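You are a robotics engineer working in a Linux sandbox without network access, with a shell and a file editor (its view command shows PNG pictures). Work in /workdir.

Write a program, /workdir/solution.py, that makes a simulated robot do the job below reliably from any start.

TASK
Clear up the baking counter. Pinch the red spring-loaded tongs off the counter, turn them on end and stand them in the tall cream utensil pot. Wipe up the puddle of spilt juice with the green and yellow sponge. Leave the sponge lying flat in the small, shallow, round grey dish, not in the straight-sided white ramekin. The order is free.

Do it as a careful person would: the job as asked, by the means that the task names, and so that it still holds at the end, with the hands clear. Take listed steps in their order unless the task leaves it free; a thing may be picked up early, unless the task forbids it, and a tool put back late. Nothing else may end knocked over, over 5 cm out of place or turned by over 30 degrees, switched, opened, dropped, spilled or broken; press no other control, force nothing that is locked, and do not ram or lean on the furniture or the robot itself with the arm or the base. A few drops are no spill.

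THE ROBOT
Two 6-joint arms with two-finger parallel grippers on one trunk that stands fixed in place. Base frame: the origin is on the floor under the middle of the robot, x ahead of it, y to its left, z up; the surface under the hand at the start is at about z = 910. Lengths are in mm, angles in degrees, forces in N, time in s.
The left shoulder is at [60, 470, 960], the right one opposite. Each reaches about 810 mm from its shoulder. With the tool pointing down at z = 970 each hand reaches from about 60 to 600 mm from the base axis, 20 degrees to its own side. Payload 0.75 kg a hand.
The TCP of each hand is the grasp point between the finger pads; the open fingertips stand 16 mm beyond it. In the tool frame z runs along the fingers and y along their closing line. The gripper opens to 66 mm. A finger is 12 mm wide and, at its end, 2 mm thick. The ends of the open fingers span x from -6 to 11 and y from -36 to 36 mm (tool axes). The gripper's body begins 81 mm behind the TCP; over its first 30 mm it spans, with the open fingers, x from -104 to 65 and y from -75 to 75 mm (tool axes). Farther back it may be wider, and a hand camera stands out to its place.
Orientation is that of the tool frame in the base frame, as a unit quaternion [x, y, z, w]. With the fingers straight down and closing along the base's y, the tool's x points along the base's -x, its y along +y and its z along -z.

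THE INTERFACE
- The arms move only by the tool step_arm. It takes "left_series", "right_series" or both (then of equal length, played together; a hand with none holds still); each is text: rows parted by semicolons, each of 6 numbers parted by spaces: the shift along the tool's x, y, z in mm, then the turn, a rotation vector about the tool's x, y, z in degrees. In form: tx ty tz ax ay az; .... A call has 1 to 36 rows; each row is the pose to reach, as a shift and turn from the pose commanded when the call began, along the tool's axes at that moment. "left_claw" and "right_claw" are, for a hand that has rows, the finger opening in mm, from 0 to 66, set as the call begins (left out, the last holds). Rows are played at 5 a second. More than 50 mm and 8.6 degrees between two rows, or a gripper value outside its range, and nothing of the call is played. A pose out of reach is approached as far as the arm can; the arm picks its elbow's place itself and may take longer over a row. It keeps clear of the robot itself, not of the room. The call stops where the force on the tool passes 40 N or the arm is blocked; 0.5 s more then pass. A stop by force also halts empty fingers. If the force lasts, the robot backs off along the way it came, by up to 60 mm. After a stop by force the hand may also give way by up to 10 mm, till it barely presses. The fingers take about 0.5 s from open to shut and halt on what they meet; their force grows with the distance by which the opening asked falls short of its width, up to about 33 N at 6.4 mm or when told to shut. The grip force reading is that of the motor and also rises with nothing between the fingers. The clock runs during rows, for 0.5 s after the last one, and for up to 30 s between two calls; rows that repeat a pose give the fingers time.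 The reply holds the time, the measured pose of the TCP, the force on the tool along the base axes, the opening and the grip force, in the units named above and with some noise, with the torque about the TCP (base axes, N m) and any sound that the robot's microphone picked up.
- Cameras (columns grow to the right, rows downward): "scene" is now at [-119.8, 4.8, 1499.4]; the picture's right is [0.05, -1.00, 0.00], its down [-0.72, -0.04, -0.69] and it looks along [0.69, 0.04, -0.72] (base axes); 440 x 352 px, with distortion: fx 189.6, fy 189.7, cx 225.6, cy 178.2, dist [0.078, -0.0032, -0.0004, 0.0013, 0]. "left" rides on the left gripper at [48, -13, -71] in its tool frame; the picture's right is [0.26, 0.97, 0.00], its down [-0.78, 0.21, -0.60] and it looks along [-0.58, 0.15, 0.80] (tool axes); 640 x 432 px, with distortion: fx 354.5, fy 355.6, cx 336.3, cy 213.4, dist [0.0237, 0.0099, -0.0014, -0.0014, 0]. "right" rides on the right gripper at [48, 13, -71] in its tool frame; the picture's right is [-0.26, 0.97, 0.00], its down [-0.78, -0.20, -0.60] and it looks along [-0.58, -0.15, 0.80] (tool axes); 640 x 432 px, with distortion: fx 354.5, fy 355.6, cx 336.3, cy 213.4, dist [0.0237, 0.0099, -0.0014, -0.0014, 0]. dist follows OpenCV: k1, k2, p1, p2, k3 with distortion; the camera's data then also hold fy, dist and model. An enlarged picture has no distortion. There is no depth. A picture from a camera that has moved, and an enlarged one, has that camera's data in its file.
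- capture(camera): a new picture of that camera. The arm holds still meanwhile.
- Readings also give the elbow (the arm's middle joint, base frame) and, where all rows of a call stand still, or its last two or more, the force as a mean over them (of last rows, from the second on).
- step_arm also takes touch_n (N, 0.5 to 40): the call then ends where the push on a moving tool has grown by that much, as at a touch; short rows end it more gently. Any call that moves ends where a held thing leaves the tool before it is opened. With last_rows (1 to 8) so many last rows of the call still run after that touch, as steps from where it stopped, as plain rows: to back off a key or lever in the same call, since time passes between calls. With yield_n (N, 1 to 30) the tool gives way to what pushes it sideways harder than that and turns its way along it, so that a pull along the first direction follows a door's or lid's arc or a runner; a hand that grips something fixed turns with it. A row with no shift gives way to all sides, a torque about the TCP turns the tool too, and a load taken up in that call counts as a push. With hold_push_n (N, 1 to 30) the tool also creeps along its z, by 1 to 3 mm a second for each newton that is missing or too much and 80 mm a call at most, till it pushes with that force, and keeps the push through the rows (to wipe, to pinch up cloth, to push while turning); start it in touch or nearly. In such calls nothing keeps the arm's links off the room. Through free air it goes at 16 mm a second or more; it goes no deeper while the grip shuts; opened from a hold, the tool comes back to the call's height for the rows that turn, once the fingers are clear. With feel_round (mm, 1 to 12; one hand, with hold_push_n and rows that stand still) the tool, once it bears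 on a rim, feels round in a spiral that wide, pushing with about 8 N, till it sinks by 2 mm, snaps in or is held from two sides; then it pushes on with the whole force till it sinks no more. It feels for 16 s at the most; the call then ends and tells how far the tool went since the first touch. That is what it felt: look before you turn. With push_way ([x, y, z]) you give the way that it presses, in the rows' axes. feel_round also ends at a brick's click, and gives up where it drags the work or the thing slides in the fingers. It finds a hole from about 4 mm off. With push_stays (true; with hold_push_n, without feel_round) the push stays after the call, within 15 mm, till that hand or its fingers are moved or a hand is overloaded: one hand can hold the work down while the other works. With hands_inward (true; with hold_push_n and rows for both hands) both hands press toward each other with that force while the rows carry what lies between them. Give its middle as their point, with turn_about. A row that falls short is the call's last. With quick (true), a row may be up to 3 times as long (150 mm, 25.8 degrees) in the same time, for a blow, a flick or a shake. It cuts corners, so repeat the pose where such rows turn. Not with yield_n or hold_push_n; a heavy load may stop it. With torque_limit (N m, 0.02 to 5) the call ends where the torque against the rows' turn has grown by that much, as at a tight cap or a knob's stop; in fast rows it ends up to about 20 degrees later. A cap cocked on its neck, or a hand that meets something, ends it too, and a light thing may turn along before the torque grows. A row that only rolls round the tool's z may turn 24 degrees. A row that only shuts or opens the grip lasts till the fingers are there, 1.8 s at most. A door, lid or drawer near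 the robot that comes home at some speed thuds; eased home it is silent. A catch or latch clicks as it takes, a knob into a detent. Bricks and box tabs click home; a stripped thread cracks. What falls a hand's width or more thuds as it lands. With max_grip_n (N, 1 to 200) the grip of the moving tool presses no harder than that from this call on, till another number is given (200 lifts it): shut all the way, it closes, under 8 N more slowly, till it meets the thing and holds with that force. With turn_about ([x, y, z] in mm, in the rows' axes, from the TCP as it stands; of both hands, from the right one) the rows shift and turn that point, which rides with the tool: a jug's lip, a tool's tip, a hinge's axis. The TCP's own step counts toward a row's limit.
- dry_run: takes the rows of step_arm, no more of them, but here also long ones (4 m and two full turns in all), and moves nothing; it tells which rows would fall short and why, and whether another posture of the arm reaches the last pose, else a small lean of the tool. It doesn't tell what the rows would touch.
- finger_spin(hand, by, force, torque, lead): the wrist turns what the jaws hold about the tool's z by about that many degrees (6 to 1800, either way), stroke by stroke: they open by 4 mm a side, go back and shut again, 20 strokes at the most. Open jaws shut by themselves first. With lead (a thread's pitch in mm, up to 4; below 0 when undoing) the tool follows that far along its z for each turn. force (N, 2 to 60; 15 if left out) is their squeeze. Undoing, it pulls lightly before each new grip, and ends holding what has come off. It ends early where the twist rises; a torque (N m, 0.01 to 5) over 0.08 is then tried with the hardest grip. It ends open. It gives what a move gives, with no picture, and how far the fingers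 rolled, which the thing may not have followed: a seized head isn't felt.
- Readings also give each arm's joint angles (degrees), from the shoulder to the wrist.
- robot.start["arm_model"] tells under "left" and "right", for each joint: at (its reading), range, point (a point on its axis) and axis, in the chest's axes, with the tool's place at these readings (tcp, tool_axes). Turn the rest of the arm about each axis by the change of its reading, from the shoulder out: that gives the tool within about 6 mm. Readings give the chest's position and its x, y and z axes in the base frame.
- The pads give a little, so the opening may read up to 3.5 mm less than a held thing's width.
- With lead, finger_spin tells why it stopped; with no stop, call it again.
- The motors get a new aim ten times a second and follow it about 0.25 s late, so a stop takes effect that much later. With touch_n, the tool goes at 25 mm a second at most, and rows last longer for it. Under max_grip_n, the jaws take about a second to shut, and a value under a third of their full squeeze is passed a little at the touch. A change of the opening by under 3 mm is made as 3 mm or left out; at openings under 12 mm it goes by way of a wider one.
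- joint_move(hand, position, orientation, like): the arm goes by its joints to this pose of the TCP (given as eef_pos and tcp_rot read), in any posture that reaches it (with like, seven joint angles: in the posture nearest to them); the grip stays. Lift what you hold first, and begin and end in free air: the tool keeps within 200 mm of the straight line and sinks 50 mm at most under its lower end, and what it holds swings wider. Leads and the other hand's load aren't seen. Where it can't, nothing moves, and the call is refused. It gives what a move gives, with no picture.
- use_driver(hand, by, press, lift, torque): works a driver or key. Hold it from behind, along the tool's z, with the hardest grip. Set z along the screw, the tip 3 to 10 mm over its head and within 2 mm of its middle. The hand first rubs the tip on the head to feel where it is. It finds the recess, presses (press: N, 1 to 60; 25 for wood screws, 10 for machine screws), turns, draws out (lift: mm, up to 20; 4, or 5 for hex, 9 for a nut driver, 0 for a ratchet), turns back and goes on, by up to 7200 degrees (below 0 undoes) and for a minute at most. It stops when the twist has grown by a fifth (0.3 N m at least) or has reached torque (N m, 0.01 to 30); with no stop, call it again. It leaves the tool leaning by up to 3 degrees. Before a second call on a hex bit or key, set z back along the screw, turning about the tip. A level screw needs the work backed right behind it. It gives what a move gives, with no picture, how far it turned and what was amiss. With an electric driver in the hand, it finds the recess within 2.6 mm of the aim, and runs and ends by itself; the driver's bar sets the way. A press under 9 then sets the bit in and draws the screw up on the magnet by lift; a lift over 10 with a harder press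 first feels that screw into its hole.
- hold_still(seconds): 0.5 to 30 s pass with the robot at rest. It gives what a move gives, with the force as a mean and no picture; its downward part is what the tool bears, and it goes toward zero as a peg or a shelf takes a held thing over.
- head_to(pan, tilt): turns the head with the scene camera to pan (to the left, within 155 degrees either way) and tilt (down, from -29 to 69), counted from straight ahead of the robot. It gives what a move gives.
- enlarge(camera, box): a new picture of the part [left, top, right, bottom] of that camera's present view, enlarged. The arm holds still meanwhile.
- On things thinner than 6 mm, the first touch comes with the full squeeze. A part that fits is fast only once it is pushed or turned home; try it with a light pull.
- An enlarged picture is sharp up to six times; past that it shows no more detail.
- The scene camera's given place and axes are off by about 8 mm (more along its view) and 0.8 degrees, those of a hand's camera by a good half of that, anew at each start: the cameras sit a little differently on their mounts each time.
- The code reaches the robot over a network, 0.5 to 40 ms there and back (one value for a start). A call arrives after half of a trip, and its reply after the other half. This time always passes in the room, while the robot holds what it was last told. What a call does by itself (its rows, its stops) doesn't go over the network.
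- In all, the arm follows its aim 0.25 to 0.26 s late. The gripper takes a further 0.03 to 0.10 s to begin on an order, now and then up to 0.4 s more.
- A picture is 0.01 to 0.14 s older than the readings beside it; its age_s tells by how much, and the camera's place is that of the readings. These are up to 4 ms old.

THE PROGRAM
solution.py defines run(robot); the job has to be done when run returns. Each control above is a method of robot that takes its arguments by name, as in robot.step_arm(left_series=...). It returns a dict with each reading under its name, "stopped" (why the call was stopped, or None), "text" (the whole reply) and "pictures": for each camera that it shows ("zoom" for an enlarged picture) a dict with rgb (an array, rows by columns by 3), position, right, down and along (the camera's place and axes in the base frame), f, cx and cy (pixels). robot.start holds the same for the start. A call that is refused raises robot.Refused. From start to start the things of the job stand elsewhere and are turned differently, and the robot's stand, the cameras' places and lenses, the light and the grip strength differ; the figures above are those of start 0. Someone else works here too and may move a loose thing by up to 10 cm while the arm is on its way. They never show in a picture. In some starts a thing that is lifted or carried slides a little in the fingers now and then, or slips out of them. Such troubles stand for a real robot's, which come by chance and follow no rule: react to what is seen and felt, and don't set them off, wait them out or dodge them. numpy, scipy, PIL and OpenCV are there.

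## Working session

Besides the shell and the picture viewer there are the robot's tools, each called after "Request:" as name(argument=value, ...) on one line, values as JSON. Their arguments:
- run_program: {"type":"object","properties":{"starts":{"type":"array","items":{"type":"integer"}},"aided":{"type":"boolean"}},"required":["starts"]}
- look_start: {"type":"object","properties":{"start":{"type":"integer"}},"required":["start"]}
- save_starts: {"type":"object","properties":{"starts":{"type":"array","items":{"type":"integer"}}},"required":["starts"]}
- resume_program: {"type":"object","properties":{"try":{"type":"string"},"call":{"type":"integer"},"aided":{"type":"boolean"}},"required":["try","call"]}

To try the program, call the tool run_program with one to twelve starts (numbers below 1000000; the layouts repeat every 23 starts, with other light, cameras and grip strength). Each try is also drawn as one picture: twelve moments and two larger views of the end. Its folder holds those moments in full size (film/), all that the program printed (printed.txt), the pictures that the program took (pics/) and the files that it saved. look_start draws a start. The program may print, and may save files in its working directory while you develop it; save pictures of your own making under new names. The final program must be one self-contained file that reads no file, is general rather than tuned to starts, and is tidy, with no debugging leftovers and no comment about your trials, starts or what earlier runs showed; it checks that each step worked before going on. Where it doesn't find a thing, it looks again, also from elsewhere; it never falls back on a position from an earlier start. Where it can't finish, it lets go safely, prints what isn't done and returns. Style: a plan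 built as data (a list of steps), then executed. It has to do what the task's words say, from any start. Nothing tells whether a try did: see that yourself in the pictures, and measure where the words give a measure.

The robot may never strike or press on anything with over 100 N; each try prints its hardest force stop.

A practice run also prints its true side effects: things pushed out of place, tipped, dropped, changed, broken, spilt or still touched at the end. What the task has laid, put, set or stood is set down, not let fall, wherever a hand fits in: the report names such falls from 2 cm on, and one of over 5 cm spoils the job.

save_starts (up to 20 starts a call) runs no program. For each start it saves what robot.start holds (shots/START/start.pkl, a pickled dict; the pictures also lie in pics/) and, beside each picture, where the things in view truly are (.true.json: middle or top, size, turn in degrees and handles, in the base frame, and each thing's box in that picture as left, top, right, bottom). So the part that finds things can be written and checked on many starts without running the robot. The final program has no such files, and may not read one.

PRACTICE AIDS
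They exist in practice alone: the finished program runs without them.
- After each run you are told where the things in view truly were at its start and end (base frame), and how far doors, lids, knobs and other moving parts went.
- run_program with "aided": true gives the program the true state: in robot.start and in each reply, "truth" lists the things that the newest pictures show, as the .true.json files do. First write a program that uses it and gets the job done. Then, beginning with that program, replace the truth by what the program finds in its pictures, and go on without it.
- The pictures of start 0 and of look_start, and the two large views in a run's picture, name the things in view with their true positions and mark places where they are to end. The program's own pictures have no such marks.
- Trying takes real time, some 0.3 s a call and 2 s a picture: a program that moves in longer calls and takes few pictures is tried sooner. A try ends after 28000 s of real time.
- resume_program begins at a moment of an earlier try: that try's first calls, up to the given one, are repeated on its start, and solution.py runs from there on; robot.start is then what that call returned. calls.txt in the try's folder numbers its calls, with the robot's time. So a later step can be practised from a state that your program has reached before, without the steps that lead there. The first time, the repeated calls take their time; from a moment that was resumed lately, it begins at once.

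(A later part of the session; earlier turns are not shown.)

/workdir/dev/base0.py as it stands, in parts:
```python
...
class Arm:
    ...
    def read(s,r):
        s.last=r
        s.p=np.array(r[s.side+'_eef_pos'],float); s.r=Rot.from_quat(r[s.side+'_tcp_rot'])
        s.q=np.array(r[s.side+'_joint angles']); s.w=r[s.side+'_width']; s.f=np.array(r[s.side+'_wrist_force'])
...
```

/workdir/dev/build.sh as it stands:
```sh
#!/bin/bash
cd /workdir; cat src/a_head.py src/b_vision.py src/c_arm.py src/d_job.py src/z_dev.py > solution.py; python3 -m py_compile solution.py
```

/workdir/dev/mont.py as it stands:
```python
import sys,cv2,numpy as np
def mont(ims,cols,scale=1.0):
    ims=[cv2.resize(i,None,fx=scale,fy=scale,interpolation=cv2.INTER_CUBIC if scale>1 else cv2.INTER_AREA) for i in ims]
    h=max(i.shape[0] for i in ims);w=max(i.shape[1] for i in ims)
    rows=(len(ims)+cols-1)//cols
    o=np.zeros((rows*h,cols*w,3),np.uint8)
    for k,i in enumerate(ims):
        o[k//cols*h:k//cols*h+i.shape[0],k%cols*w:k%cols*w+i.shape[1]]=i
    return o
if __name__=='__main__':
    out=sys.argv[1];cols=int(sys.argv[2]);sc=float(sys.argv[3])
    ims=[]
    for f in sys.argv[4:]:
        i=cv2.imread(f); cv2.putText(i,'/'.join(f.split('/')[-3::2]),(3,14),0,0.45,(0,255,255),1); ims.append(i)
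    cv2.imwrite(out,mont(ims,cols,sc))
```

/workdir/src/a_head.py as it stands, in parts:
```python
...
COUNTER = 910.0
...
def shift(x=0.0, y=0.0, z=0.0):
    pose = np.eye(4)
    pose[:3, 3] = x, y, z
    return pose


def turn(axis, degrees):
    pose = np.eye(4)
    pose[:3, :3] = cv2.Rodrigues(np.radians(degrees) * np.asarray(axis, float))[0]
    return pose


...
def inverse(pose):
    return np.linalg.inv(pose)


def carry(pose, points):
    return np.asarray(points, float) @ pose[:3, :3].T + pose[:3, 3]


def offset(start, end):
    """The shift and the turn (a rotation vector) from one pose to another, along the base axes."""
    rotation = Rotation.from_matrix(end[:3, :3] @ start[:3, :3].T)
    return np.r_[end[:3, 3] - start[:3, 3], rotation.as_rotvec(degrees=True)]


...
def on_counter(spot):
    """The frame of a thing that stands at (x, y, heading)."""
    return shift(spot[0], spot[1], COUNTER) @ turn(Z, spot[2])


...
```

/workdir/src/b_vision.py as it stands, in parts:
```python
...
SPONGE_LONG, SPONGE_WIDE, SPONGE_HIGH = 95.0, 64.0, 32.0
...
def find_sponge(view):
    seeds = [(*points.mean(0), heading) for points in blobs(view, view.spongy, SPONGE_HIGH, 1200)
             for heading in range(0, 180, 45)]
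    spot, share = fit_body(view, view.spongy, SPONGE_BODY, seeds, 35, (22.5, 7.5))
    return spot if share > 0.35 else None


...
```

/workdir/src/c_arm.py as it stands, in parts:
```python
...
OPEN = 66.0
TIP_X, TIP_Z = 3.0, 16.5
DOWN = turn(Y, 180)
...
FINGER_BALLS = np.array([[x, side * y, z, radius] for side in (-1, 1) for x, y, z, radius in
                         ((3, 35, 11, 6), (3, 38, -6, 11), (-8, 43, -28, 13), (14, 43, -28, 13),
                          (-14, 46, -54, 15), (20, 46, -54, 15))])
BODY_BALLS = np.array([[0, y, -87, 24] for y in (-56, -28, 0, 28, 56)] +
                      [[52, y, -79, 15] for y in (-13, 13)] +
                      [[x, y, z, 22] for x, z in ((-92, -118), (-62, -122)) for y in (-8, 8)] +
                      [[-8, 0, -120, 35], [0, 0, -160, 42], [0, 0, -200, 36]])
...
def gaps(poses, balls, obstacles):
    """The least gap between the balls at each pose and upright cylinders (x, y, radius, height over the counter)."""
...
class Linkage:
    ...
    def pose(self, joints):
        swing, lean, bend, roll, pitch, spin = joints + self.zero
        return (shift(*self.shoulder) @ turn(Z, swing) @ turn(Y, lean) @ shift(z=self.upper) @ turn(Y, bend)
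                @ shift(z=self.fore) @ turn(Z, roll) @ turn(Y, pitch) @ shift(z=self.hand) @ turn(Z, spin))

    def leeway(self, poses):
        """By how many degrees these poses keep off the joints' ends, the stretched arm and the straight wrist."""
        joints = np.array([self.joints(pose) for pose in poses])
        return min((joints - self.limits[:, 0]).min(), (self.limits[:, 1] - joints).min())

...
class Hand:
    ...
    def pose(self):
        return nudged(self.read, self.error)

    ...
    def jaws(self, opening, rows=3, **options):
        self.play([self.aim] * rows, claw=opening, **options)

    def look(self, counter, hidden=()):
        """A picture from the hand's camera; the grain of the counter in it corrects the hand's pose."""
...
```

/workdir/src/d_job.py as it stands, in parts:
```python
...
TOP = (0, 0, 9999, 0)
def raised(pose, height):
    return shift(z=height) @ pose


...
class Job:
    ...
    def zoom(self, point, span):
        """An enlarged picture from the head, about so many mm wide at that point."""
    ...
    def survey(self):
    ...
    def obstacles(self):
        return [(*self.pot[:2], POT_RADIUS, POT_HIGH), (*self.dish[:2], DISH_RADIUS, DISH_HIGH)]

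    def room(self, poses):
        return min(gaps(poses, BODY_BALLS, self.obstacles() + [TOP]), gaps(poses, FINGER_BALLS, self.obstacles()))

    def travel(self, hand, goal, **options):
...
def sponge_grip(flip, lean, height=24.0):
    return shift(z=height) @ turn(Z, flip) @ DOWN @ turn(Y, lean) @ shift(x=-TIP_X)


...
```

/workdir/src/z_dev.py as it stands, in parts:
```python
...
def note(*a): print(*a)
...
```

```bash
cd /workdir && cat src/c_arm.py src/d_job.py
```

```text
# ---------------------------------------------------------------- arms

OPEN = 66.0
TIP_X, TIP_Z = 3.0, 16.5
DOWN = turn(Y, 180)

# Balls (x, y, z, radius) that cover the gripper, in tool axes.
FINGER_BALLS = np.array([[x, side * y, z, radius] for side in (-1, 1) for x, y, z, radius in
                         ((3, 35, 11, 6), (3, 38, -6, 11), (-8, 43, -28, 13), (14, 43, -28, 13),
                          (-14, 46, -54, 15), (20, 46, -54, 15))])
BODY_BALLS = np.array([[0, y, -87, 24] for y in (-56, -28, 0, 28, 56)] +
                      [[52, y, -79, 15] for y in (-13, 13)] +
                      [[x, y, z, 22] for x, z in ((-92, -118), (-62, -122)) for y in (-8, 8)] +
                      [[-8, 0, -120, 35], [0, 0, -160, 42], [0, 0, -200, 36]])

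# The edges round the end of a finger, as the hand's camera sees them: (x, z) on the finger's inner face.
NEAR_FINGER_EDGE = np.array([[24.2, -25.5], [8.7, 16.9], [-1.9, 17.1], [-4.3, -11.1]])
FAR_FINGER_EDGE = np.array([[16.2, -15.2], [8.5, 16.9], [-1.7, 16.9], [-7.2, -9.4]])


def gaps(poses, balls, obstacles):
    """The least gap between the balls at each pose and upright cylinders (x, y, radius, height over the counter)."""
    poses, obstacles = np.reshape(poses, (-1, 4, 4)), np.reshape(obstacles, (-1, 4))
    centres = (balls[:, :3] @ poses[:, :3, :3].swapaxes(1, 2) + poses[:, None, :3, 3])[:, :, None]
    beside = length(centres[..., :2] - obstacles[:, :2]) - obstacles[:, 2]
    above = centres[..., 2] - COUNTER - obstacles[:, 3]
    distance = np.hypot(np.maximum(beside, 0), np.maximum(above, 0)) + np.minimum(np.maximum(beside, above), 0)
    return (distance - balls[:, 3:]).min((1, 2), initial=999)


class Linkage:
    """The kinematics of an arm, with the elbow up and the wrist bent forward."""

    def __init__(self, model, chest):
        points = np.array(model["point"]) + chest
        self.shoulder, elbow, wrist = points[[1, 3, 5]]
        self.upper, self.fore = length(elbow - self.shoulder), length(wrist - elbow)
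        self.hand = length(np.array(model["tcp"]) + chest - wrist)
        self.limits = np.array(model["range"])[[0, 1, 3, 4, 5, 6]]
        self.zero = np.zeros(6)
        self.zero[1:3] = (self.joints(frame(np.array(model["tcp"]) + chest, Rotation.identity()) @ self.axes(model))[1:3]
                          - np.array(model["at"])[[1, 3]])
        self.limits[2, 0], self.limits[4, 0] = 25, 10

    @staticmethod
    def axes(model):
        return frame((0, 0, 0), Rotation.from_matrix(np.array(model["tool_axes"]).T))

    def joints(self, pose):
        reach = pose[:3, 3] - self.hand * pose[:3, 2] - self.shoulder
        span = length(reach)
        bend = np.arccos(np.clip((span ** 2 - self.upper ** 2 - self.fore ** 2) / (2 * self.upper * self.fore), -1, 1))
        lean = np.arctan2(length(reach[:2]), reach[2]) - np.arctan2(self.fore * np.sin(bend), self.upper + self.fore * np.cos(bend))
        swing, lean, bend = np.degrees([np.arctan2(reach[1], reach[0]), lean, bend])
        wrist = (turn(Z, swing) @ turn(Y, lean + bend))[:3, :3].T @ pose[:3, :3]
        angles = np.arctan2(wrist[1, 2], wrist[0, 2]), np.arccos(np.clip(wrist[2, 2], -1, 1)), np.arctan2(wrist[2, 1], -wrist[2, 0])
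        return np.r_[swing, lean, bend, np.degrees(angles)] - self.zero

    def pose(self, joints):
        swing, lean, bend, roll, pitch, spin = joints + self.zero
        return (shift(*self.shoulder) @ turn(Z, swing) @ turn(Y, lean) @ shift(z=self.upper) @ turn(Y, bend)
                @ shift(z=self.fore) @ turn(Z, roll) @ turn(Y, pitch) @ shift(z=self.hand) @ turn(Z, spin))

    def leeway(self, poses):
        """By how many degrees these poses keep off the joints' ends, the stretched arm and the straight wrist."""
        joints = np.array([self.joints(pose) for pose in poses])
        return min((joints - self.limits[:, 0]).min(), (self.limits[:, 1] - joints).min())

    def sweep(self, start, end):
        """Poses along the way on which all joints turn evenly from one pose to another."""
        first, last = self.joints(start), self.joints(end)
        count = int(abs(last - first).max() / 6) + 2
        return [self.pose(joints) for joints in np.linspace(first, last, count)[1:-1]] + [end]


class Hand:
    """One arm with its gripper and camera. Poses are true ones, in the map's frame, unless they are called read."""

    def __init__(self, robot, side):
        self.robot, self.side = robot, side
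        self.linkage = Linkage(robot.start["arm_model"][side], np.array(robot.start["chest position"]))
        self.take(robot.start)
        self.aim = self.read
        self.error = np.zeros(6)
        self.mount = inverse(self.read) @ View(robot.start["pictures"][side]).pose
        self.mount_known = False
        self.white = None
        self.home = self.read

    def take(self, reply):
        self.read = frame(reply[f"{self.side}_eef_pos"], Rotation.from_quat(reply[f"{self.side}_tcp_rot"]))
        self.width = reply[f"{self.side}_width"]
        self.force = np.array(reply.get(f"{self.side}_mean force", reply[f"{self.side}_wrist_force"]))

    @property
    def pose(self):
        return nudged(self.read, self.error)

    def play(self, aims, claw=None, **options):
        """Commands read poses, a row each. Tells whether all rows were played."""
        for first in range(0, len(aims), 36):
            part, back = aims[first:first + 36], inverse(self.aim)
            rows = ";".join(" ".join(f"{value:.2f}" for value in offset(np.eye(4), back @ aim)) for aim in part)
            jaws = {} if claw is None else {f"{self.side}_claw": claw}
            reply = self.robot.step_arm(**{f"{self.side}_series": rows}, **jaws, **options)
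            self.take(reply)
            note("play", self.side, len(part), options, "claw", claw, "->", self.pose[:3, 3], "lag", offset(self.read, part[-1]), "f", self.force, "w", self.width, reply["stopped"])
            lag = offset(self.read, part[-1])
            if reply["stopped"] or "short" in reply["text"] or length(lag[:3]) > 30 or length(lag[3:]) > 8:
                self.aim = self.nearest_on([self.aim] + part)
                return False
            self.aim = part[-1]
        return True

    def nearest_on(self, aims):
        """The pose on a commanded way that is nearest to where the hand has got."""
        way = [nudged(start, offset(start, end) * share) for start, end in zip(aims, aims[1:])
               for share in np.linspace(0, 1, 9)]
        return min(way, key=lambda aim: length(offset(aim, self.read) * [1, 1, 1, 3, 3, 3]))

    def rows_through(self, aims, speed, rest):
        """Rows through these read poses that start and end gently and go at this many mm a second at most."""
        aims = [self.aim] + aims
        legs = [offset(start, end) for start, end in zip(aims, aims[1:])]
        times = np.cumsum([0] + [max(length(leg[:3]) * 5 / speed, length(leg[3:]) * 250 / speed / 7.5, 1e-6) for leg in legs])
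        count = int(np.ceil(times[-1])) + (times[-1] > 2)
        paces = np.ones(count)
        paces[[0, -1]] = 0.5
        rows = []
        for time in np.cumsum(paces) / paces.sum() * times[-1]:
            leg = min(np.searchsorted(times, time), len(legs)) - 1
            rows.append(nudged(aims[leg], legs[leg] * (time - times[leg]) / (times[leg + 1] - times[leg])))
        return rows + rows[-1:] * rest

    def move(self, *poses, speed=200, rest=0, **options):
        """Goes through the poses in straight lines."""
        return self.play(self.rows_through([nudged(pose, -self.error) for pose in poses], speed, rest), **options)

    def edge(self, pose, speed=60, rest=1, **options):
        """A short move that keeps the lead which the command has over the hand."""
        return self.play(self.rows_through([nudged(self.aim, offset(self.pose, pose))], speed, rest), **options)

    def settle(self, pose, within=(2.0, 2.0, 2.0), tries=4):
        """Takes out what friction has left of the way, down to so many mm along the pose's axes."""
        for _ in range(tries):
            left = offset(self.pose, pose)
            if np.all(abs(left[:3] @ pose[:3, :3]) < within) and length(left[3:]) < 2:
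                return True
            if not self.edge(pose):
                break
        return False

    def jaws(self, opening, rows=3, **options):
        self.play([self.aim] * rows, claw=opening, **options)

    def look(self, counter, hidden=()):
        """A picture from the hand's camera; the grain of the counter in it corrects the hand's pose."""
        view = View(self.robot.capture(camera=self.side)["pictures"][self.side])
        if not self.mount_known and self.width > OPEN - 2:
            self.find_mount(view)
        view.pose = self.pose @ self.mount
        for side in (-1, 1):
            finger = [[x, side * (self.width / 2 + y), z] for x, y, z in
                      (*product((-3, 10), (0, 3), (18,)), *product((-24, 30), (0, 22), (-48,)))]
            view.hide(carry(self.pose, finger), 4 if self.mount_known else 30)
        for body in hidden:
            view.hide(carry(self.pose, body), 8)
        view.balance(counter.bare_points(), self.white)
        self.white = view.white
        view.located = counter.locate(view)
        if view.located:
            self.error = offset(self.read, view.pose @ inverse(self.mount))
        note("look", self.side, view.located, "error", self.error, "at", self.pose[:3, 3])
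        return view

    def find_mount(self, view):
        """Finds how the camera sits on the gripper from where the ends of the open fingers show in its picture."""
        view.pose = self.mount
        near = np.sign(self.mount[1, 3])
        points, normals = [], []
        for side, edge in ((near, NEAR_FINGER_EDGE), (-near, FAR_FINGER_EDGE)):
            corners = np.insert(edge, 1, side * OPEN / 2, axis=1)
            pixels = view.pixels(corners)
            for k in range(3):
                across = (pixels[k + 1] - pixels[k])[::-1] * [1, -1]
                across *= np.sign(across @ (pixels[k] + pixels[k + 1] - pixels[0] - pixels[3])) / length(across)
                points.append(np.linspace(corners[k], corners[k + 1], 14)[1:-1])
                normals.append(np.tile(across, (12, 1)))
        points, normals = np.vstack(points), np.vstack(normals).astype(np.float32)
        shade = np.log(cv2.GaussianBlur(view.rgb[..., 0], (0, 0), 0.8) + 8)

        def score(shifts, width):
            pixels = view.pixels(points - shifts[:, None])
            outer, inner = (cv2.remap(shade, pixels + way * normals, None, cv2.INTER_LINEAR) for way in (width, -width))
            return np.tanh((outer - inner) / 0.5).mean(1)

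        rough, _ = search(lambda shifts: score(shifts, 3.5), np.zeros(3), [[(20, 1), (15, 1), (20, 1)]])
        best, fit = search(lambda shifts: score(shifts, 1.2), rough, [[(3, 0.3)] * 3])
        note("mount", best, round(float(fit), 2))
        if fit > 0.25:
            self.mount, self.mount_known = shift(*best) @ self.mount, True


# ---------------------------------------------------------------- the job

TOP = (0, 0, 9999, 0)


def raised(pose, height):
    return shift(z=height) @ pose


def line(start, end):
    step = offset(start, end)
    count = int(max(length(step[:3]) / 20, length(step[3:]) / 6)) + 1
    return [nudged(start, step * share) for share in np.linspace(0, 1, count + 1)[1:]]


class Job:
    def __init__(self, robot):
        self.robot = robot
        self.hands = {side: Hand(robot, side) for side in ("left", "right")}
        self.head = None

    def aim_head(self, pan, tilt):
        self.robot.head_to(pan=pan, tilt=tilt)
        self.head = View(self.robot.capture(camera="scene")["pictures"]["scene"])

    def zoom(self, point, span):
        """An enlarged picture from the head, about so many mm wide at that point."""
        size = np.array(self.head.seen.shape[::-1])
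        half = max(self.head.lens[0, 0] * span / 2 / ((point - self.head.eye) @ self.head.pose[:3, 2]), size[0] / 12) * size / size[0]
        middle = np.clip(self.head.pixels(np.asarray(point, float)), half, size - half)
        box = [int(value) for value in (*(middle - half), *(middle + half))]
        view = View(self.robot.enlarge(camera="scene", box=box)["pictures"]["zoom"])
        view.white = self.white
        return view

    def survey(self):
        self.white = None
        self.aim_head(0, 48)
        view = stitched([self.zoom(np.array([400, y, COUNTER]), 480) for y in (430, 145, -145, -430)])
        view.balance(grid(np.arange(300, 550, 10), np.arange(-400, 400, 10), [COUNTER])[:, :, 0])
        self.white = view.white
        self.counter = CounterMap(view)
        self.pot, self.dish, self.sponge, self.tongs = find_pot(view), find_dish(view), find_sponge(view), find_tongs(view)
        note("survey", self.pot, self.dish, self.sponge, self.tongs)
        return view

    def obstacles(self):
        return [(*self.pot[:2], POT_RADIUS, POT_HIGH), (*self.dish[:2], DISH_RADIUS, DISH_HIGH)]

    def room(self, poses):
        return min(gaps(poses, BODY_BALLS, self.obstacles() + [TOP]), gaps(poses, FINGER_BALLS, self.obstacles()))

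    def travel(self, hand, goal, **options):
        best = None
        for up, over in product((0, 50, 120), (0, 50, 120)):
            first, last = raised(hand.pose, up), raised(goal, over)
            way = line(hand.pose, first) + hand.linkage.sweep(first, last) + line(last, goal)
            score = min(self.room(way), gaps(way, FINGER_BALLS, [(0, 0, 9999, 30)]), 45) + 10 * min(hand.linkage.leeway(way) - 2, 0) - (up + over) / 30
            if best is None or score > best[0]:
                best = score, way, up, over
        note("travel", best[0], best[2:])
        return hand.move(*best[1], **options)


def sponge_grip(flip, lean, height=24.0):
    return shift(z=height) @ turn(Z, flip) @ DOWN @ turn(Y, lean) @ shift(x=-TIP_X)


def plan_sponge_grip(job, hand):
    def rating(grip):
        grasp = on_counter(job.sponge) @ grip
        way = [grasp, grasp @ shift(z=-45), grasp @ shift(z=-90)]
        return min(job.room(way), 35) + 3 * min(hand.linkage.leeway(way), 20) - 0.5 * np.degrees(np.arccos(-grip[2, 2])) + 8 * np.sign(grip[2, 0] + 1e-6)
    options = [(flip, lean) for flip in (0, 180) for lean in range(-35, 36, 5)]
    best = max(options, key=lambda o: rating(sponge_grip(*o)))
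    grasp = on_counter(job.sponge) @ sponge_grip(*best)
    note("grip", best, rating(sponge_grip(*best)), job.room([grasp]), hand.linkage.joints(grasp))
    return sponge_grip(*best)


def nearest_heading(spot, before):
    return np.r_[spot[:2], before[2] + (spot[2] - before[2] + 90) % 180 - 90]


def run(robot):
    job = Job(robot)
    job.survey()
    hand = job.hands["right"]
    grip = plan_sponge_grip(job, hand)
    job.travel(hand, on_counter(job.sponge) @ grip @ shift(z=-90))
    for back in (50, 32, 32):
        view = hand.look(job.counter)
        spot = find_sponge(view)
        note("sponge", spot, "in tool", carry(inverse(hand.pose), [*spot[:2], COUNTER + 32]))
        job.sponge = nearest_heading(spot, job.sponge)
        hand.settle(on_counter(job.sponge) @ grip @ shift(z=-back), within=(3, 0.6, 2), tries=6)
    hand.look(job.counter)
    for back in (22, 12, 0):
        hand.edge(on_counter(job.sponge) @ grip @ shift(z=-back), speed=30)
        hand.look(job.counter)
    job.zoom(hand.pose[:3, 3], 200)
    for w in (62, 58, 54, 50):
        hand.jaws(w)
        note(robot.log[-1][2]["right_grip_force"])
    hand.look(job.counter)
    hand.edge(raised(hand.pose, 50))
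    hand.look(job.counter)
    job.zoom(hand.pose[:3, 3], 200)
```

```bash
cd /workdir && python3 - <<'E'
import re
p='src/d_job.py'; s=open(p).read()
s=s.replace("return min(gaps(poses, BODY_BALLS, self.obstacles() + [TOP]), gaps(poses, FINGER_BALLS, self.obstacles()))","return min(gaps(poses, BODY_BALLS, self.obstacles() + [TOP]).min(), gaps(poses, FINGER_BALLS, self.obstacles()).min())")
s=s.replace("gaps(way, FINGER_BALLS, [(0, 0, 9999, 30)]), 45)","gaps(way, FINGER_BALLS, [(0, 0, 9999, 30)]).min(), 45)")
open(p,'w').write(s)
E
bash dev/build.sh
```

```text
(no output)
```

Request:
run_program(starts=[0], aided=true)

```text
start 0: the program ran to its end; ended at 32 s after 35 calls; force stops 0; side effects: cubby sponge was laid on the spill, not wiped over it; picture: runs/009_start0/film.png
truly, at the start (base frame, mm): tongs middle [341.0, 340.0, 925.0], turned 94.0 degrees; utensil pot middle [405.0, 77.0, 975.0], turned 98.0 degrees; sponge middle [500.0, -120.0, 926.0]; soap dish middle [331.0, -250.0, 926.0], turned -28.0 degrees; egg steamer lid middle [476.0, -630.0, 1024.0], turned to -0.0 degrees (shut 0.0, open 95.0); egg steamer switch middle [377.0, -618.0, 937.0], turned to 0.0 degrees (shut 0.0, open 16.0); egg steamer middle [481.0, -630.0, 949.0], turned -90.0 degrees; orange half middle [625.0, -425.0, 931.0], turned -90.0 degrees; stand mixer beater middle [710.0, 450.0, 1041.0], turned to 0.0 degrees (shut 0.0, open 180.0); mixer bowl middle [710.0, 432.0, 1026.0], turned -90.0 degrees; orange half middle [645.0, -345.0, 931.0], turned -90.0 degrees; flat plate middle [655.0, -390.0, 912.0], turned -90.0 degrees; juice glass middle [680.0, -560.0, 953.0], turned -90.0 degrees
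truly, at the end (base frame, mm): tongs middle [341.0, 340.0, 925.0], turned 94.0 degrees; utensil pot middle [405.0, 77.0, 975.0], turned 98.0 degrees; sponge middle [495.0, -114.0, 943.0]; soap dish middle [331.0, -250.0, 926.0], turned -28.0 degrees; egg middle [617.0, -155.0, 934.0], turned 147.0 degrees; egg middle [618.0, -212.0, 934.0], turned -176.0 degrees; egg dish middle [635.0, -181.0, 921.0], turned -90.0 degrees; wooden spoon middle [590.0, 0.0, 913.0], turned 75.0 degrees; egg middle [668.0, -153.0, 934.0], turned 160.0 degrees; egg middle [668.0, -215.0, 934.0], turned 158.0 degrees; orange half middle [645.0, -345.0, 931.0], turned -90.0 degrees; scone ring drawer middle [507.0, -290.0, 755.0], slid to 0.0 (shut 0.0, open 359.0); ramekin middle [790.0, -180.0, 935.0], turned -90.0 degrees; flat plate middle [655.0, -390.0, 912.0], turned -90.0 degrees; mixing bowl middle [800.0, -20.0, 948.0], turned -163.0 degrees; orange half middle [625.0, -425.0, 931.0], turned -90.0 degrees
truly, parts that move: egg steamer lid turns from 0 (shut) to 95 (open) degrees: -0 at the start, -0 to -0 on the way, -0 at the end; egg steamer switch turns from 0 (shut) to 16 (open) degrees: 0 at the start, 0 to 0 on the way, 0 at the end; stand mixer beater turns from 0 (shut) to 180 (open) degrees: 0 at the start, 0 to 0 on the way, 0 at the end; scone ring drawer slides from 0 (shut) to 359 (open) mm: 0 at the start, 0 to 0 on the way, 0 at the end
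99.  -131.4  938.2] lag [-0.9  0.8 -1.5  0.   0.2  0.3] f [3.9 1.5 5.4] w 66.0 None
   #26 truth sponge [495.0, -114.0, 943.0] None None 975.0 None
look right False error [-0.1 -8.8  4.  -0.4 -1.3  0. ] at [ 499.  -131.4  938.2]
play right 3 {} claw 62 -> [ 499.3 -131.7  937.2] lag [-1.2  1.1 -0.5  0.4  0.4  0. ] f [-3.6 -3.   3.8] w 62.0 None
0.2
play right 3 {} claw 58 -> [ 499.3 -131.7  936.9] lag [-1.2  1.1 -0.2  0.4  0.3  0.1] f [-7.7 -5.2  1.9] w 58.1 None
0.2
play right 3 {} claw 54 -> [ 499.2 -131.7  936.5] lag [-1.1  1.1  0.2  0.4  0.3  0.1] f [-8.6 -5.7  1.4] w 54.1 None
0.1
play right 3 {} claw 50 -> [ 499.2 -131.7  936.2] lag [-1.1  1.1  0.5  0.4  0.3  0.1] f [-8.7 -6.   1.5] w 50.2 None
0.1
look right False error [-0.1 -8.8  4.  -0.4 -1.3  0. ] at [ 499.2 -131.7  936.2]
play right 7 {} claw None -> [ 498.4 -131.8  978.5] lag [-0.3  1.2  8.2  0.8 -0.3  0.1] f [-16.5 -12.   -7.2] w 50.2 None
look right True error [-1.2 -7.1  4.2 -0.9 -1.8  0.4] at [ 497.3 -130.1  978.7]



.........................................................................................................................................................................................................................................................................................................................................................................................................................................................................................................................................................................................................................................................................................................................................................................................................................................................................................................................................................................................................................................................................................................................................................................................................................................................................................................................................................................................................................................................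...................................................................................................
```

```bash
cd /workdir && grep -v '^\.\.\.' runs/009_start0/printed.txt | cut -c1-220; ls runs/009_start0/pics
```

```text
   #2 truth tongs [341.0, 340.0, 925.0] 94.0 0 None [910.0, 940.0]
   #2 truth utensil pot [405.0, 77.0, 975.0] 98.0 0 None [910.0, 1040.0]
   #2 truth sponge [500.0, -120.0, 926.0] None None 942.0 None
   #2 truth soap dish [331.0, -250.0, 926.0] -28.0 0 None [910.0, 941.0]
survey [400.4  70.6  35.8] [ 328.8 -262.8    1.6] [ 497.7 -129.5   90.5] [356.1 208.   93.8]
grip (180, 15) 95.5 83.25908975184143 [ 33.1  36.4  61.2  13.1  74.5 120. ]
travel 45.0 (0, 0)
play right 17 {} claw None -> [ 497.2 -159.5 1019.1] lag [ 0.7  3.8  1.1  0.9 -0.2 -0.3] f [-19.4 -12.8  -5.7] w 66.0 None
mount [-1.  -1.7  6.2] 0.55
look right True error [-1.  -8.1  4.8 -1.2 -1.8  0.3] at [ 496.2 -167.6 1023.9]
sponge [ 499.3 -129.2   90.5] in tool [19.   1.7 88.5]
play right 7 {} claw None -> [ 501.4 -142.4  984.6] lag [-1.2  1.2 -2.   0.6  0.5  0. ] f [2.8 1.6 7.5] w 66.0 None
play right 2 {} claw None -> [ 499.6 -142.6  981.8] lag [-1.3 -1.3 -2.3  0.5  0.6 -0. ] f [-3.2 -0.3  2.2] w 66.0 None
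look right True error [-1.1 -8.5  3.7 -0.9 -1.7  0.3] at [ 499.5 -143.   980.7]
sponge [ 499.1 -129.5   90.5] in tool [ 2.9 -0.3 40.9]
play right 3 {} claw None -> [ 499.8 -143.4  964.8] lag [-1.9  1.5 -3.   0.3  0.4  0. ] f [3.1 1.5 6.3] w 66.0 None
look right True error [-0.6 -8.3  3.7 -0.8 -1.6  0.3] at [ 500.3 -143.2  964.8]
sponge [ 499.3 -129.6   90.4] in tool [ 7.1 -0.7 25.6]
play right 2 {} claw None -> [ 498.4 -140.9  962.3] lag [-0.8  1.5 -1.2  0.3 -0.1 -0.2] f [-8.9 -6.   0.2] w 66.0 None
play right 2 {} claw None -> [ 499.2 -140.5  962. ] lag [-0.5  1.2  0.9  0.4 -0.4 -0.2] f [-12.3  -7.2  -0.3] w 66.0 None
play right 2 {} claw None -> [ 500.7 -140.8  960.8] lag [-1.8  1.2  4.2  0.7 -0.3 -0.1] f [-4.8 -2.8 -0.2] w 66.0 None
play right 2 {} claw None -> [ 499.6 -140.6  959.6] lag [-1.9  1.   8.7  1.1 -0.4  0. ] f [12.2  7.8  3.6] w 66.0 None
play right 2 {} claw None -> [ 498.6 -139.9  959.3] lag [-1.   0.1 13.5  1.1 -0.7 -0.2] f [-0.7 -0.1 -3.4] w 66.0 None
play right 2 {} claw None -> [ 498.5 -140.7  963. ] lag [-0.1 -0.  14.6  1.3 -1.2 -0.3] f [10.6  6.5  1.2] w 66.0 None
   #20 truth sponge [499.0, -118.0, 926.0] None None 942.0 None
look right True error [-0.8 -8.3  3.5 -0.8 -1.7  0.4] at [ 498.3 -140.7  962.8]
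play right 3 {} claw None -> [ 500.2 -139.7  959.3] lag [-0.8  1.5  9.8  1.3 -1.1 -0.2] f [11.5  7.1  4. ] w 66.0 None
look right True error [-0.7 -8.7  3.6 -0.6 -1.6  0.1] at [ 500.3 -140.1  959.4]
play right 5 {} claw None -> [ 499.8 -136.   951.2] lag [-1.3  1.9  3.5  0.5 -0.2  0. ] f [8.1 2.5 5.4] w 66.0 None
   #24 truth sponge [498.0, -118.0, 927.0] None None 946.0 None
look right True error [-0.1 -8.8  4.  -0.4 -1.3  0. ] at [ 500.4 -136.1  951.6]
play right 6 {} claw None -> [ 499.  -131.4  938.2] lag [-0.9  0.8 -1.5  0.   0.2  0.3] f [3.9 1.5 5.4] w 66.0 None
   #26 truth sponge [495.0, -114.0, 943.0] None None 975.0 None
look right False error [-0.1 -8.8  4.  -0.4 -1.3  0. ] at [ 499.  -131.4  938.2]
play right 3 {} claw 62 -> [ 499.3 -131.7  937.2] lag [-1.2  1.1 -0.5  0.4  0.4  0. ] f [-3.6 -3.   3.8] w 62.0 None
0.2
play right 3 {} claw 58 -> [ 499.3 -131.7  936.9] lag [-1.2  1.1 -0.2  0.4  0.3  0.1] f [-7.7 -5.2  1.9] w 58.1 None
0.2
play right 3 {} claw 54 -> [ 499.2 -131.7  936.5] lag [-1.1  1.1  0.2  0.4  0.3  0.1] f [-8.6 -5.7  1.4] w 54.1 None
0.1
play right 3 {} claw 50 -> [ 499.2 -131.7  936.2] lag [-1.1  1.1  0.5  0.4  0.3  0.1] f [-8.7 -6.   1.5] w 50.2 None
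0.1
look right False error [-0.1 -8.8  4.  -0.4 -1.3  0. ] at [ 499.2 -131.7  936.2]
play right 7 {} claw None -> [ 498.4 -131.8  978.5] lag [-0.3  1.2  8.2  0.8 -0.3  0.1] f [-16.5 -12.   -7.2] w 50.2 None
look right True error [-1.2 -7.1  4.2 -0.9 -1.8  0.4] at [ 497.3 -130.1  978.7]



000_left.json
000_left.png
000_right.json
000_right.png
000_scene.json
000_scene.png
002_scene.json
002_scene.png
003_zoom.json
003_zoom.png
004_zoom.json
004_zoom.png
005_zoom.json
005_zoom.png
006_zoom.json
006_zoom.png
009_right.json
009_right.png
012_right.json
012_right.png
015_right.json
015_right.png
023_right.json
023_right.png
025_right.json
025_right.png
027_right.json
027_right.png
030_right.json
030_right.png
031_zoom.json
031_zoom.png
037_right.json
037_right.png
039_right.json
039_right.png
040_zoom.json
040_zoom.png
```

View /workdir/runs/009_start0/film.png

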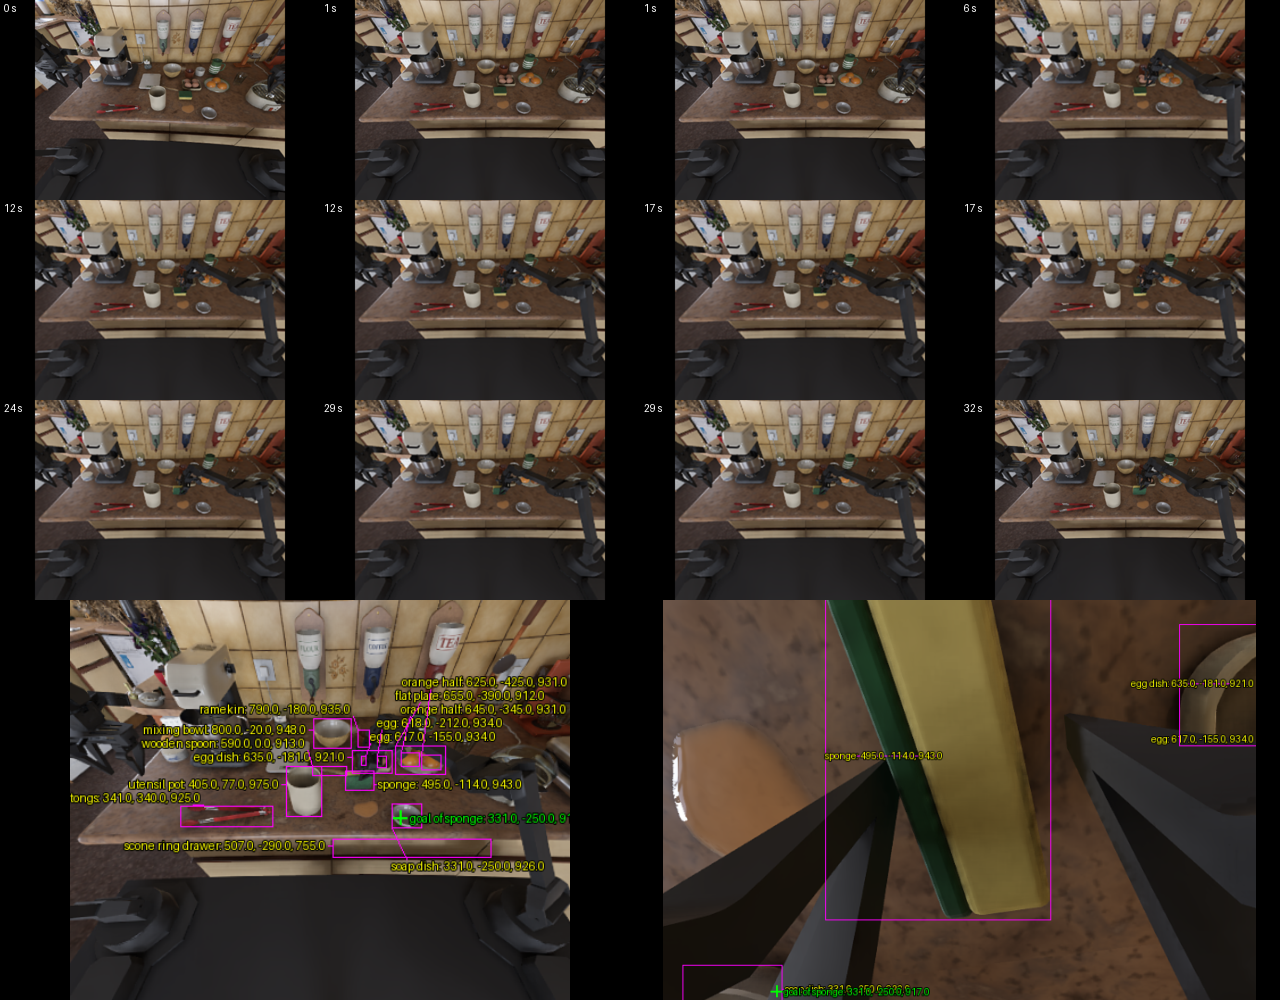

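```bash
cd /workdir && P=runs/009_start0/pics && python3 dev/mont.py view/m1.png 3 0.8 $P/009_right.png $P/012_right.png $P/015_right.png $P/023_right.png $P/025_right.png $P/027_right.png $P/030_right.png $P/031_zoom.png $P/040_zoom.png
```

```text
(no output)
```

View /workdir/view/m1.png

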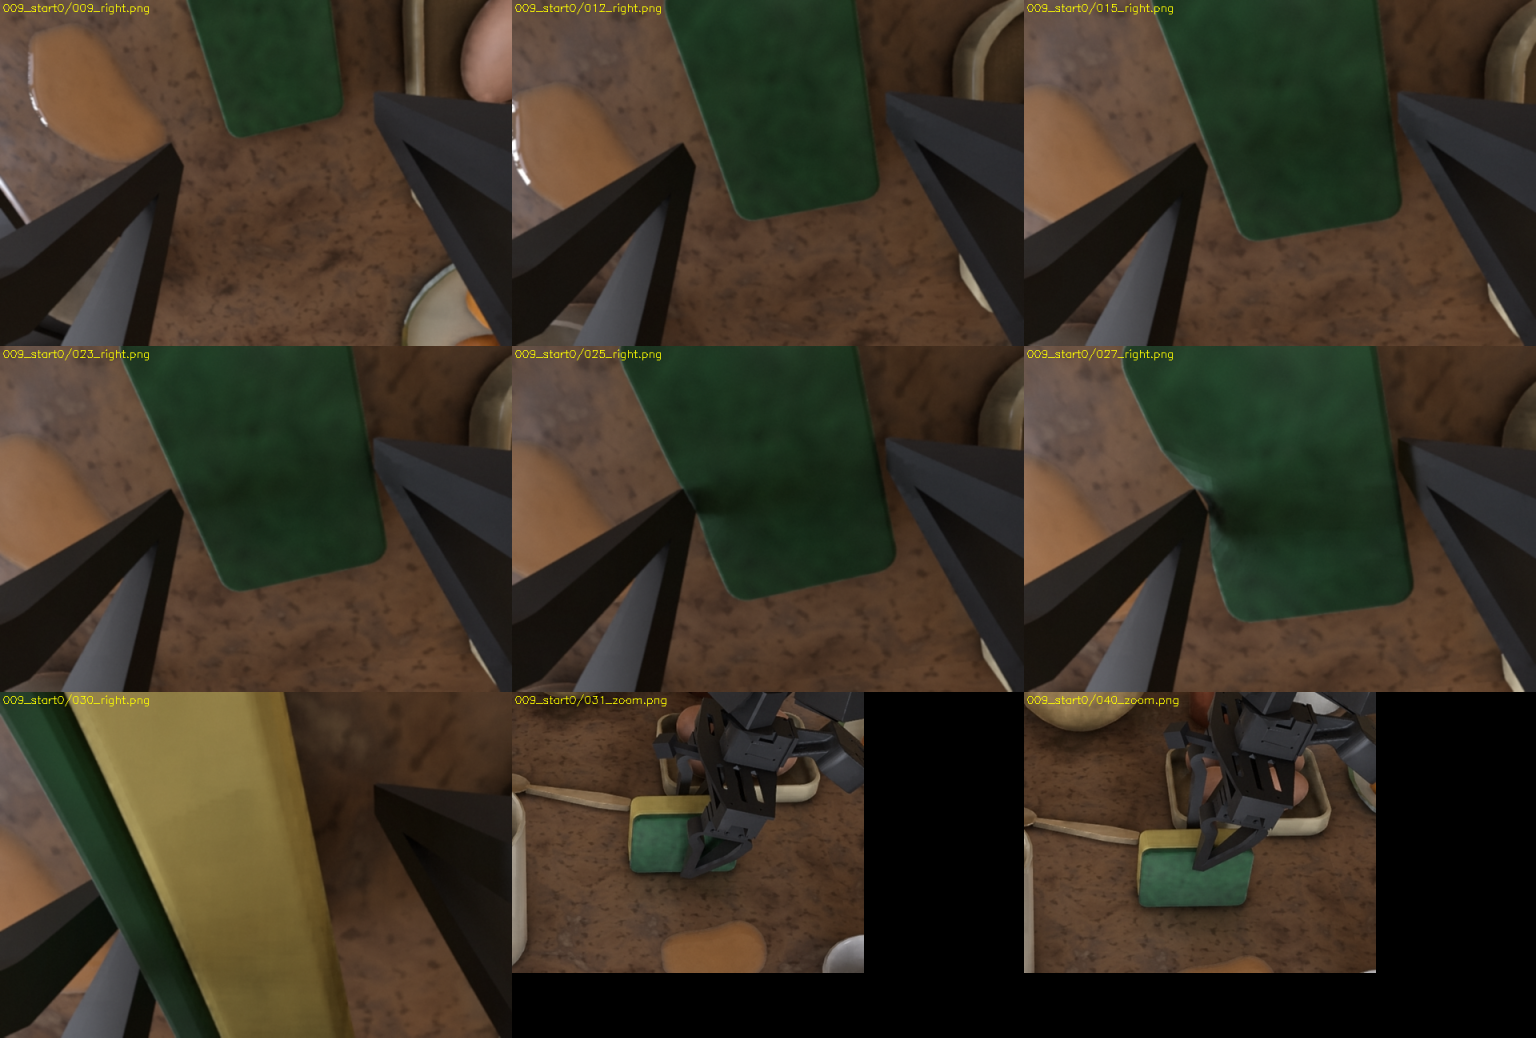

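```bash
cd /workdir && python3 - <<'E'
p='src/d_job.py'; s=open(p).read()
s=s[:s.index("def sponge_grip")]+'''def sponge_grip(flip, lean):
    """The tool's pose in the sponge's frame, with the fingertips level with its top."""
    return shift(z=SPONGE_HIGH) @ turn(Z, flip) @ DOWN @ turn(Y, lean) @ shift(x=-TIP_X, z=-TIP_Z)


# (gap beside the leading finger, its depth under the sponge's top, roll)
STRADDLE = ((5, -55, 14), (5, -12, 14), (5, 9, 14), (-4, 9, 14), (-8, 8, 3), (-10, 12, 0), (-10, 22, 0))


def straddle(grip, side):
    edge = shift(y=side * OPEN / 2, z=SPONGE_HIGH)
    return [shift(y=side * gap, z=-depth) @ edge @ turn(X, -side * roll) @ inverse(edge) @ grip for gap, depth, roll in STRADDLE]


def plan_sponge_grip(job, hand):
    def rating(option):
        grip = sponge_grip(*option[:2])
        way = [on_counter(job.sponge) @ pose for pose in straddle(grip, option[2])]
        return min(job.room(way), 35) + 3 * min(hand.linkage.leeway(way), 20) - 0.5 * abs(option[1]) + 8 * np.sign(grip[2, 0] + 1e-6)
    best = max(product((0, 180), range(-35, 36, 5), (-1, 1)), key=rating)
    note("grip", best, rating(best))
    return straddle(sponge_grip(*best[:2]), best[2])


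def nearest_heading(spot, before):
    return np.r_[spot[:2], before[2] + (spot[2] - before[2] + 90) % 180 - 90]


def run(robot):
    job = Job(robot)
    job.survey()
    hand = job.hands["right"]
    way = plan_sponge_grip(job, hand)
    job.travel(hand, on_counter(job.sponge) @ way[0])
    for k in (1, 2):
        view = hand.look(job.counter)
        spot = find_sponge(view)
        note("sponge", spot, "in tool", carry(inverse(hand.pose), [*spot[:2], COUNTER + 32]))
        job.sponge = nearest_heading(spot, job.sponge)
        hand.edge(on_counter(job.sponge) @ way[k])
        note("left", offset(hand.pose, on_counter(job.sponge) @ way[k]))
    for k in range(3, 7):
        hand.look(job.counter)
        hand.edge(on_counter(job.sponge) @ way[k], speed=30)
        note("left", offset(hand.pose, on_counter(job.sponge) @ way[k]))
    hand.look(job.counter)
    for w in (62, 58, 54, 50):
        hand.jaws(w)
        note(robot.log[-1][2]["right_grip_force"])
    hand.look(job.counter)
    hand.edge(raised(hand.pose, 50))
    hand.look(job.counter)
    job.zoom(hand.pose[:3, 3], 200)
'''
open(p,'w').write(s)
E
bash dev/build.sh
cat > dev/p.sh <<'E'
#!/bin/bash
# print latest run's log for a start
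d=$(ls -d /workdir/runs/*_start$1 | tail -1); echo $d; grep -v '^\.\.\.' $d/printed.txt | grep -v '^$' | cut -c1-${2:-200}
E
chmod +x dev/p.sh
```

```text
(no output)
```

Request:
run_program(starts=[0], aided=true)

```text
start 0: the program ran to its end; ended at 29 s after 28 calls; force stops 0; side effects: cubby sponge is still touched; cubby sponge was laid on the spill, not wiped over it; picture: runs/010_start0/film.png
truly, at the start (base frame, mm): tongs middle [341.0, 340.0, 925.0], turned 94.0 degrees; utensil pot middle [405.0, 77.0, 975.0], turned 98.0 degrees; sponge middle [500.0, -120.0, 926.0]; soap dish middle [331.0, -250.0, 926.0], turned -28.0 degrees; egg steamer lid middle [476.0, -630.0, 1024.0], turned to -0.0 degrees (shut 0.0, open 95.0); egg steamer switch middle [377.0, -618.0, 937.0], turned to 0.0 degrees (shut 0.0, open 16.0); egg steamer middle [481.0, -630.0, 949.0], turned -90.0 degrees; orange half middle [625.0, -425.0, 931.0], turned -90.0 degrees; stand mixer beater middle [710.0, 450.0, 1041.0], turned to 0.0 degrees (shut 0.0, open 180.0); mixer bowl middle [710.0, 432.0, 1026.0], turned -90.0 degrees; orange half middle [645.0, -345.0, 931.0], turned -90.0 degrees; flat plate middle [655.0, -390.0, 912.0], turned -90.0 degrees; juice glass middle [680.0, -560.0, 953.0], turned -90.0 degrees
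truly, at the end (base frame, mm): tongs middle [341.0, 340.0, 925.0], turned 94.0 degrees; utensil pot middle [405.0, 77.0, 975.0], turned 98.0 degrees; sponge middle [509.0, -120.0, 980.0]; soap dish middle [331.0, -250.0, 926.0], turned -28.0 degrees; egg middle [617.0, -155.0, 934.0], turned 147.0 degrees; egg middle [618.0, -212.0, 934.0], turned -176.0 degrees; egg dish middle [635.0, -181.0, 921.0], turned -90.0 degrees; wooden spoon middle [590.0, 0.0, 913.0], turned 75.0 degrees; egg middle [668.0, -153.0, 934.0], turned 160.0 degrees; egg middle [668.0, -215.0, 934.0], turned 158.0 degrees; orange half middle [645.0, -345.0, 931.0], turned -90.0 degrees; scone ring drawer middle [507.0, -290.0, 755.0], slid to 0.0 (shut 0.0, open 359.0); ramekin middle [790.0, -180.0, 935.0], turned -90.0 degrees; flat plate middle [655.0, -390.0, 912.0], turned -90.0 degrees; mixing bowl middle [800.0, -20.0, 948.0], turned -163.0 degrees; kitchen scale middle [680.0, 170.0, 919.0], turned -90.0 degrees
truly, parts that move: egg steamer lid turns from 0 (shut) to 95 (open) degrees: -0 at the start, -0 to -0 on the way, -0 at the end; egg steamer switch turns from 0 (shut) to 16 (open) degrees: 0 at the start, 0 to 0 on the way, 0 at the end; stand mixer beater turns from 0 (shut) to 180 (open) degrees: 0 at the start, 0 to 0 on the way, 0 at the end; scone ring drawer slides from 0 (shut) to 359 (open) mm: 0 at the start, 0 to 0 on the way, 0 at the end
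[ 509.2 -134.6  936.5] lag [-0.2  0.6  0.3  0.6  0.   0. ] f [3.3 2.7 5.2] w 62.0 None
0.9
play right 3 {} claw 58 -> [ 509.  -134.5  932.9] lag [ 0.   0.5  3.9  0.6 -0.   0.2] f [15.9 11.5  9.7] w 57.4 None
3.4
play right 3 {} claw 54 -> [ 508.9 -134.5  933.4] lag [ 0.1  0.5  3.4  0.5 -0.1  0.2] f [10.9  7.8  6.9] w 53.5 stopped in row 2 (right hand): the held thing left the tool; the commanded pose is now the measured one
3.5
play right 3 {} claw 50 -> [ 508.2 -134.3  933.1] lag [ 0.8  0.3  3.7  0.5 -0.3  0.2] f [7.7 5.4 4.1] w 51.2 stopped in row 2 (right hand): the held thing left the tool; the commanded pose is now the measured one
3.9
look right False error [-1.4 -7.3  2.3 -0.9 -1.8  0.8] at [ 508.2 -134.3  933.1]
play right 7 {} claw None -> [ 507.8 -135.2  989.9] lag [ 1.2  1.2 -3.1  0.1  0.5  0. ] f [-24.9 -17.2  -8. ] w 51.2 None
   #27 truth sponge [509.0, -120.0, 980.0] None None 996.0 None
look right True error [-0.7 -7.5  2.  -1.3 -1.5  0.5] at [ 508.5 -135.4  989.6]



.........................................................................................................................................................................................................................................................................................................................................................................................................................................................................................................................................................................................................................................................................................................................................................................................................................................................................................................................................................................................................................................................................................................................................................................................................................................................................................................................................................................................................................................................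...................................................................................................
```

```bash
cd /workdir && dev/p.sh 0 && P=$(ls -d runs/*_start0 | tail -1)/pics && python3 dev/mont.py view/m1.png 3 0.8 $(ls $P/*_right.png | tail -9)
```

```text
/workdir/runs/010_start0
   #2 truth tongs [341.0, 340.0, 925.0] 94.0 0 None [910.0, 940.0]
   #2 truth utensil pot [405.0, 77.0, 975.0] 98.0 0 None [910.0, 1040.0]
   #2 truth sponge [500.0, -120.0, 926.0] None None 942.0 None
   #2 truth soap dish [331.0, -250.0, 926.0] -28.0 0 None [910.0, 941.0]
survey [400.4  70.6  36. ] [ 328.8 -262.8    1.6] [ 497.7 -129.5   90.6] [356.1 208.   93.8]
grip (180, 5, 1) 99.53306802767075
travel 45.0 (0, 0)
play right 17 {} claw None -> [ 486.  -138.  1019.7] lag [ 1.9  4.   1.   0.6 -0.2 -0.1] f [-15.6 -14.2  -4.8] w 66.0 None
mount [-1.6 -1.7  5.9] 0.65
look right True error [-1.9 -6.6  4.2 -1.1 -1.6  0.5] at [ 484.1 -144.6 1023.9]
sponge [ 499.  -129.5   90.6] in tool [10.  -6.8 83.7]
play right 6 {} claw None -> [ 490.8 -130.   980.8] lag [ 0.3  0.1 -2.1  0.5  0.3 -0.4] f [1.8 2.4 7.6] w 66.0 None
left [-1.6 -4.  -3.1 -0.   0.6 -0.3]
look right True error [-2.  -6.5  3.5 -0.9 -1.6  0.5] at [ 490.7 -129.9  980.1]
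sponge [ 499.  -129.3   90.5] in tool [-3.  -1.5 38.9]
play right 3 {} claw None -> [ 488.6 -133.8  955.9] lag [ 0.9  0.1 -1.4  0.3  0.2 -0.3] f [3.3 3.  6.4] w 66.0 None
left [ 0.6 -0.   0.8 -0.3 -0.2  0.1]
look right True error [-1.5 -6.8  3.5 -0.9 -1.6  0.5] at [ 489.1 -134.1  955.9]
play right 3 {} claw None -> [ 497.6 -133.6  953.9] lag [ 1.5 -0.1  1.5  0.4 -0.1 -0.2] f [-17.5 -13.9  -4. ] w 66.0 None
left [ 0.6 -0.1  2.8  0.1 -0.3  0.1]
   #14 truth sponge [503.0, -120.0, 926.0] None None 942.0 None
look right True error [-1.7 -7.1  2.7 -1.  -1.5  0.6] at [ 497.4 -133.9  953.1]
play right 14 {} claw None -> [ 506.4 -133.9  953.1] lag [ 1.3  0.1  0.2  0.8  0.2 -0.1] f [-23.9 -18.2  -6.3] w 66.0 None
left [-0.2  0.2 -1.3  0.6  0.4  0.3]
   #16 truth sponge [508.0, -120.0, 928.0] None None 946.0 None
look right True error [-0.8 -7.   3.  -1.  -1.5  0.5] at [ 507.3 -133.8  953.4]
play right 6 {} claw None -> [ 509.9 -133.8  945.4] lag [0.4 0.2 1.  0.6 0.3 0.1] f [-15.2 -10.6  -2.5] w 66.0 None
left [-0.8  0.1  0.8 -0.2  0.1  0.3]
   #18 truth sponge [510.0, -120.0, 926.0] None None 942.0 None
look right True error [-0.9 -6.7  2.7 -0.8 -1.7  0.7] at [ 509.8 -133.5  945.1]
play right 3 {} claw None -> [ 509.8 -133.7  937.9] lag [-0.3  0.3 -0.7  0.5  0.1  0. ] f [-6.  -4.7  1.1] w 66.0 None
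left [-0.7  0.1 -1.7 -0.1 -0.2 -0. ]
look right True error [-1.4 -7.3  2.3 -0.9 -1.8  0.8] at [ 509.3 -134.3  937.5]
play right 3 {} claw 62 -> [ 509.2 -134.6  936.5] lag [-0.2  0.6  0.3  0.6  0.   0. ] f [3.3 2.7 5.2] w 62.0 None
0.9
play right 3 {} claw 58 -> [ 509.  -134.5  932.9] lag [ 0.   0.5  3.9  0.6 -0.   0.2] f [15.9 11.5  9.7] w 57.4 None
3.4
play right 3 {} claw 54 -> [ 508.9 -134.5  933.4] lag [ 0.1  0.5  3.4  0.5 -0.1  0.2] f [10.9  7.8  6.9] w 53.5 stopped in row 2 (right hand): the held thing left the tool; the commanded pose is now t
3.5
play right 3 {} claw 50 -> [ 508.2 -134.3  933.1] lag [ 0.8  0.3  3.7  0.5 -0.3  0.2] f [7.7 5.4 4.1] w 51.2 stopped in row 2 (right hand): the held thing left the tool; the commanded pose is now the 
3.9
look right False error [-1.4 -7.3  2.3 -0.9 -1.8  0.8] at [ 508.2 -134.3  933.1]
play right 7 {} claw None -> [ 507.8 -135.2  989.9] lag [ 1.2  1.2 -3.1  0.1  0.5  0. ] f [-24.9 -17.2  -8. ] w 51.2 None
   #27 truth sponge [509.0, -120.0, 980.0] None None 996.0 None
look right True error [-0.7 -7.5  2.  -1.3 -1.5  0.5] at [ 508.5 -135.4  989.6]
```

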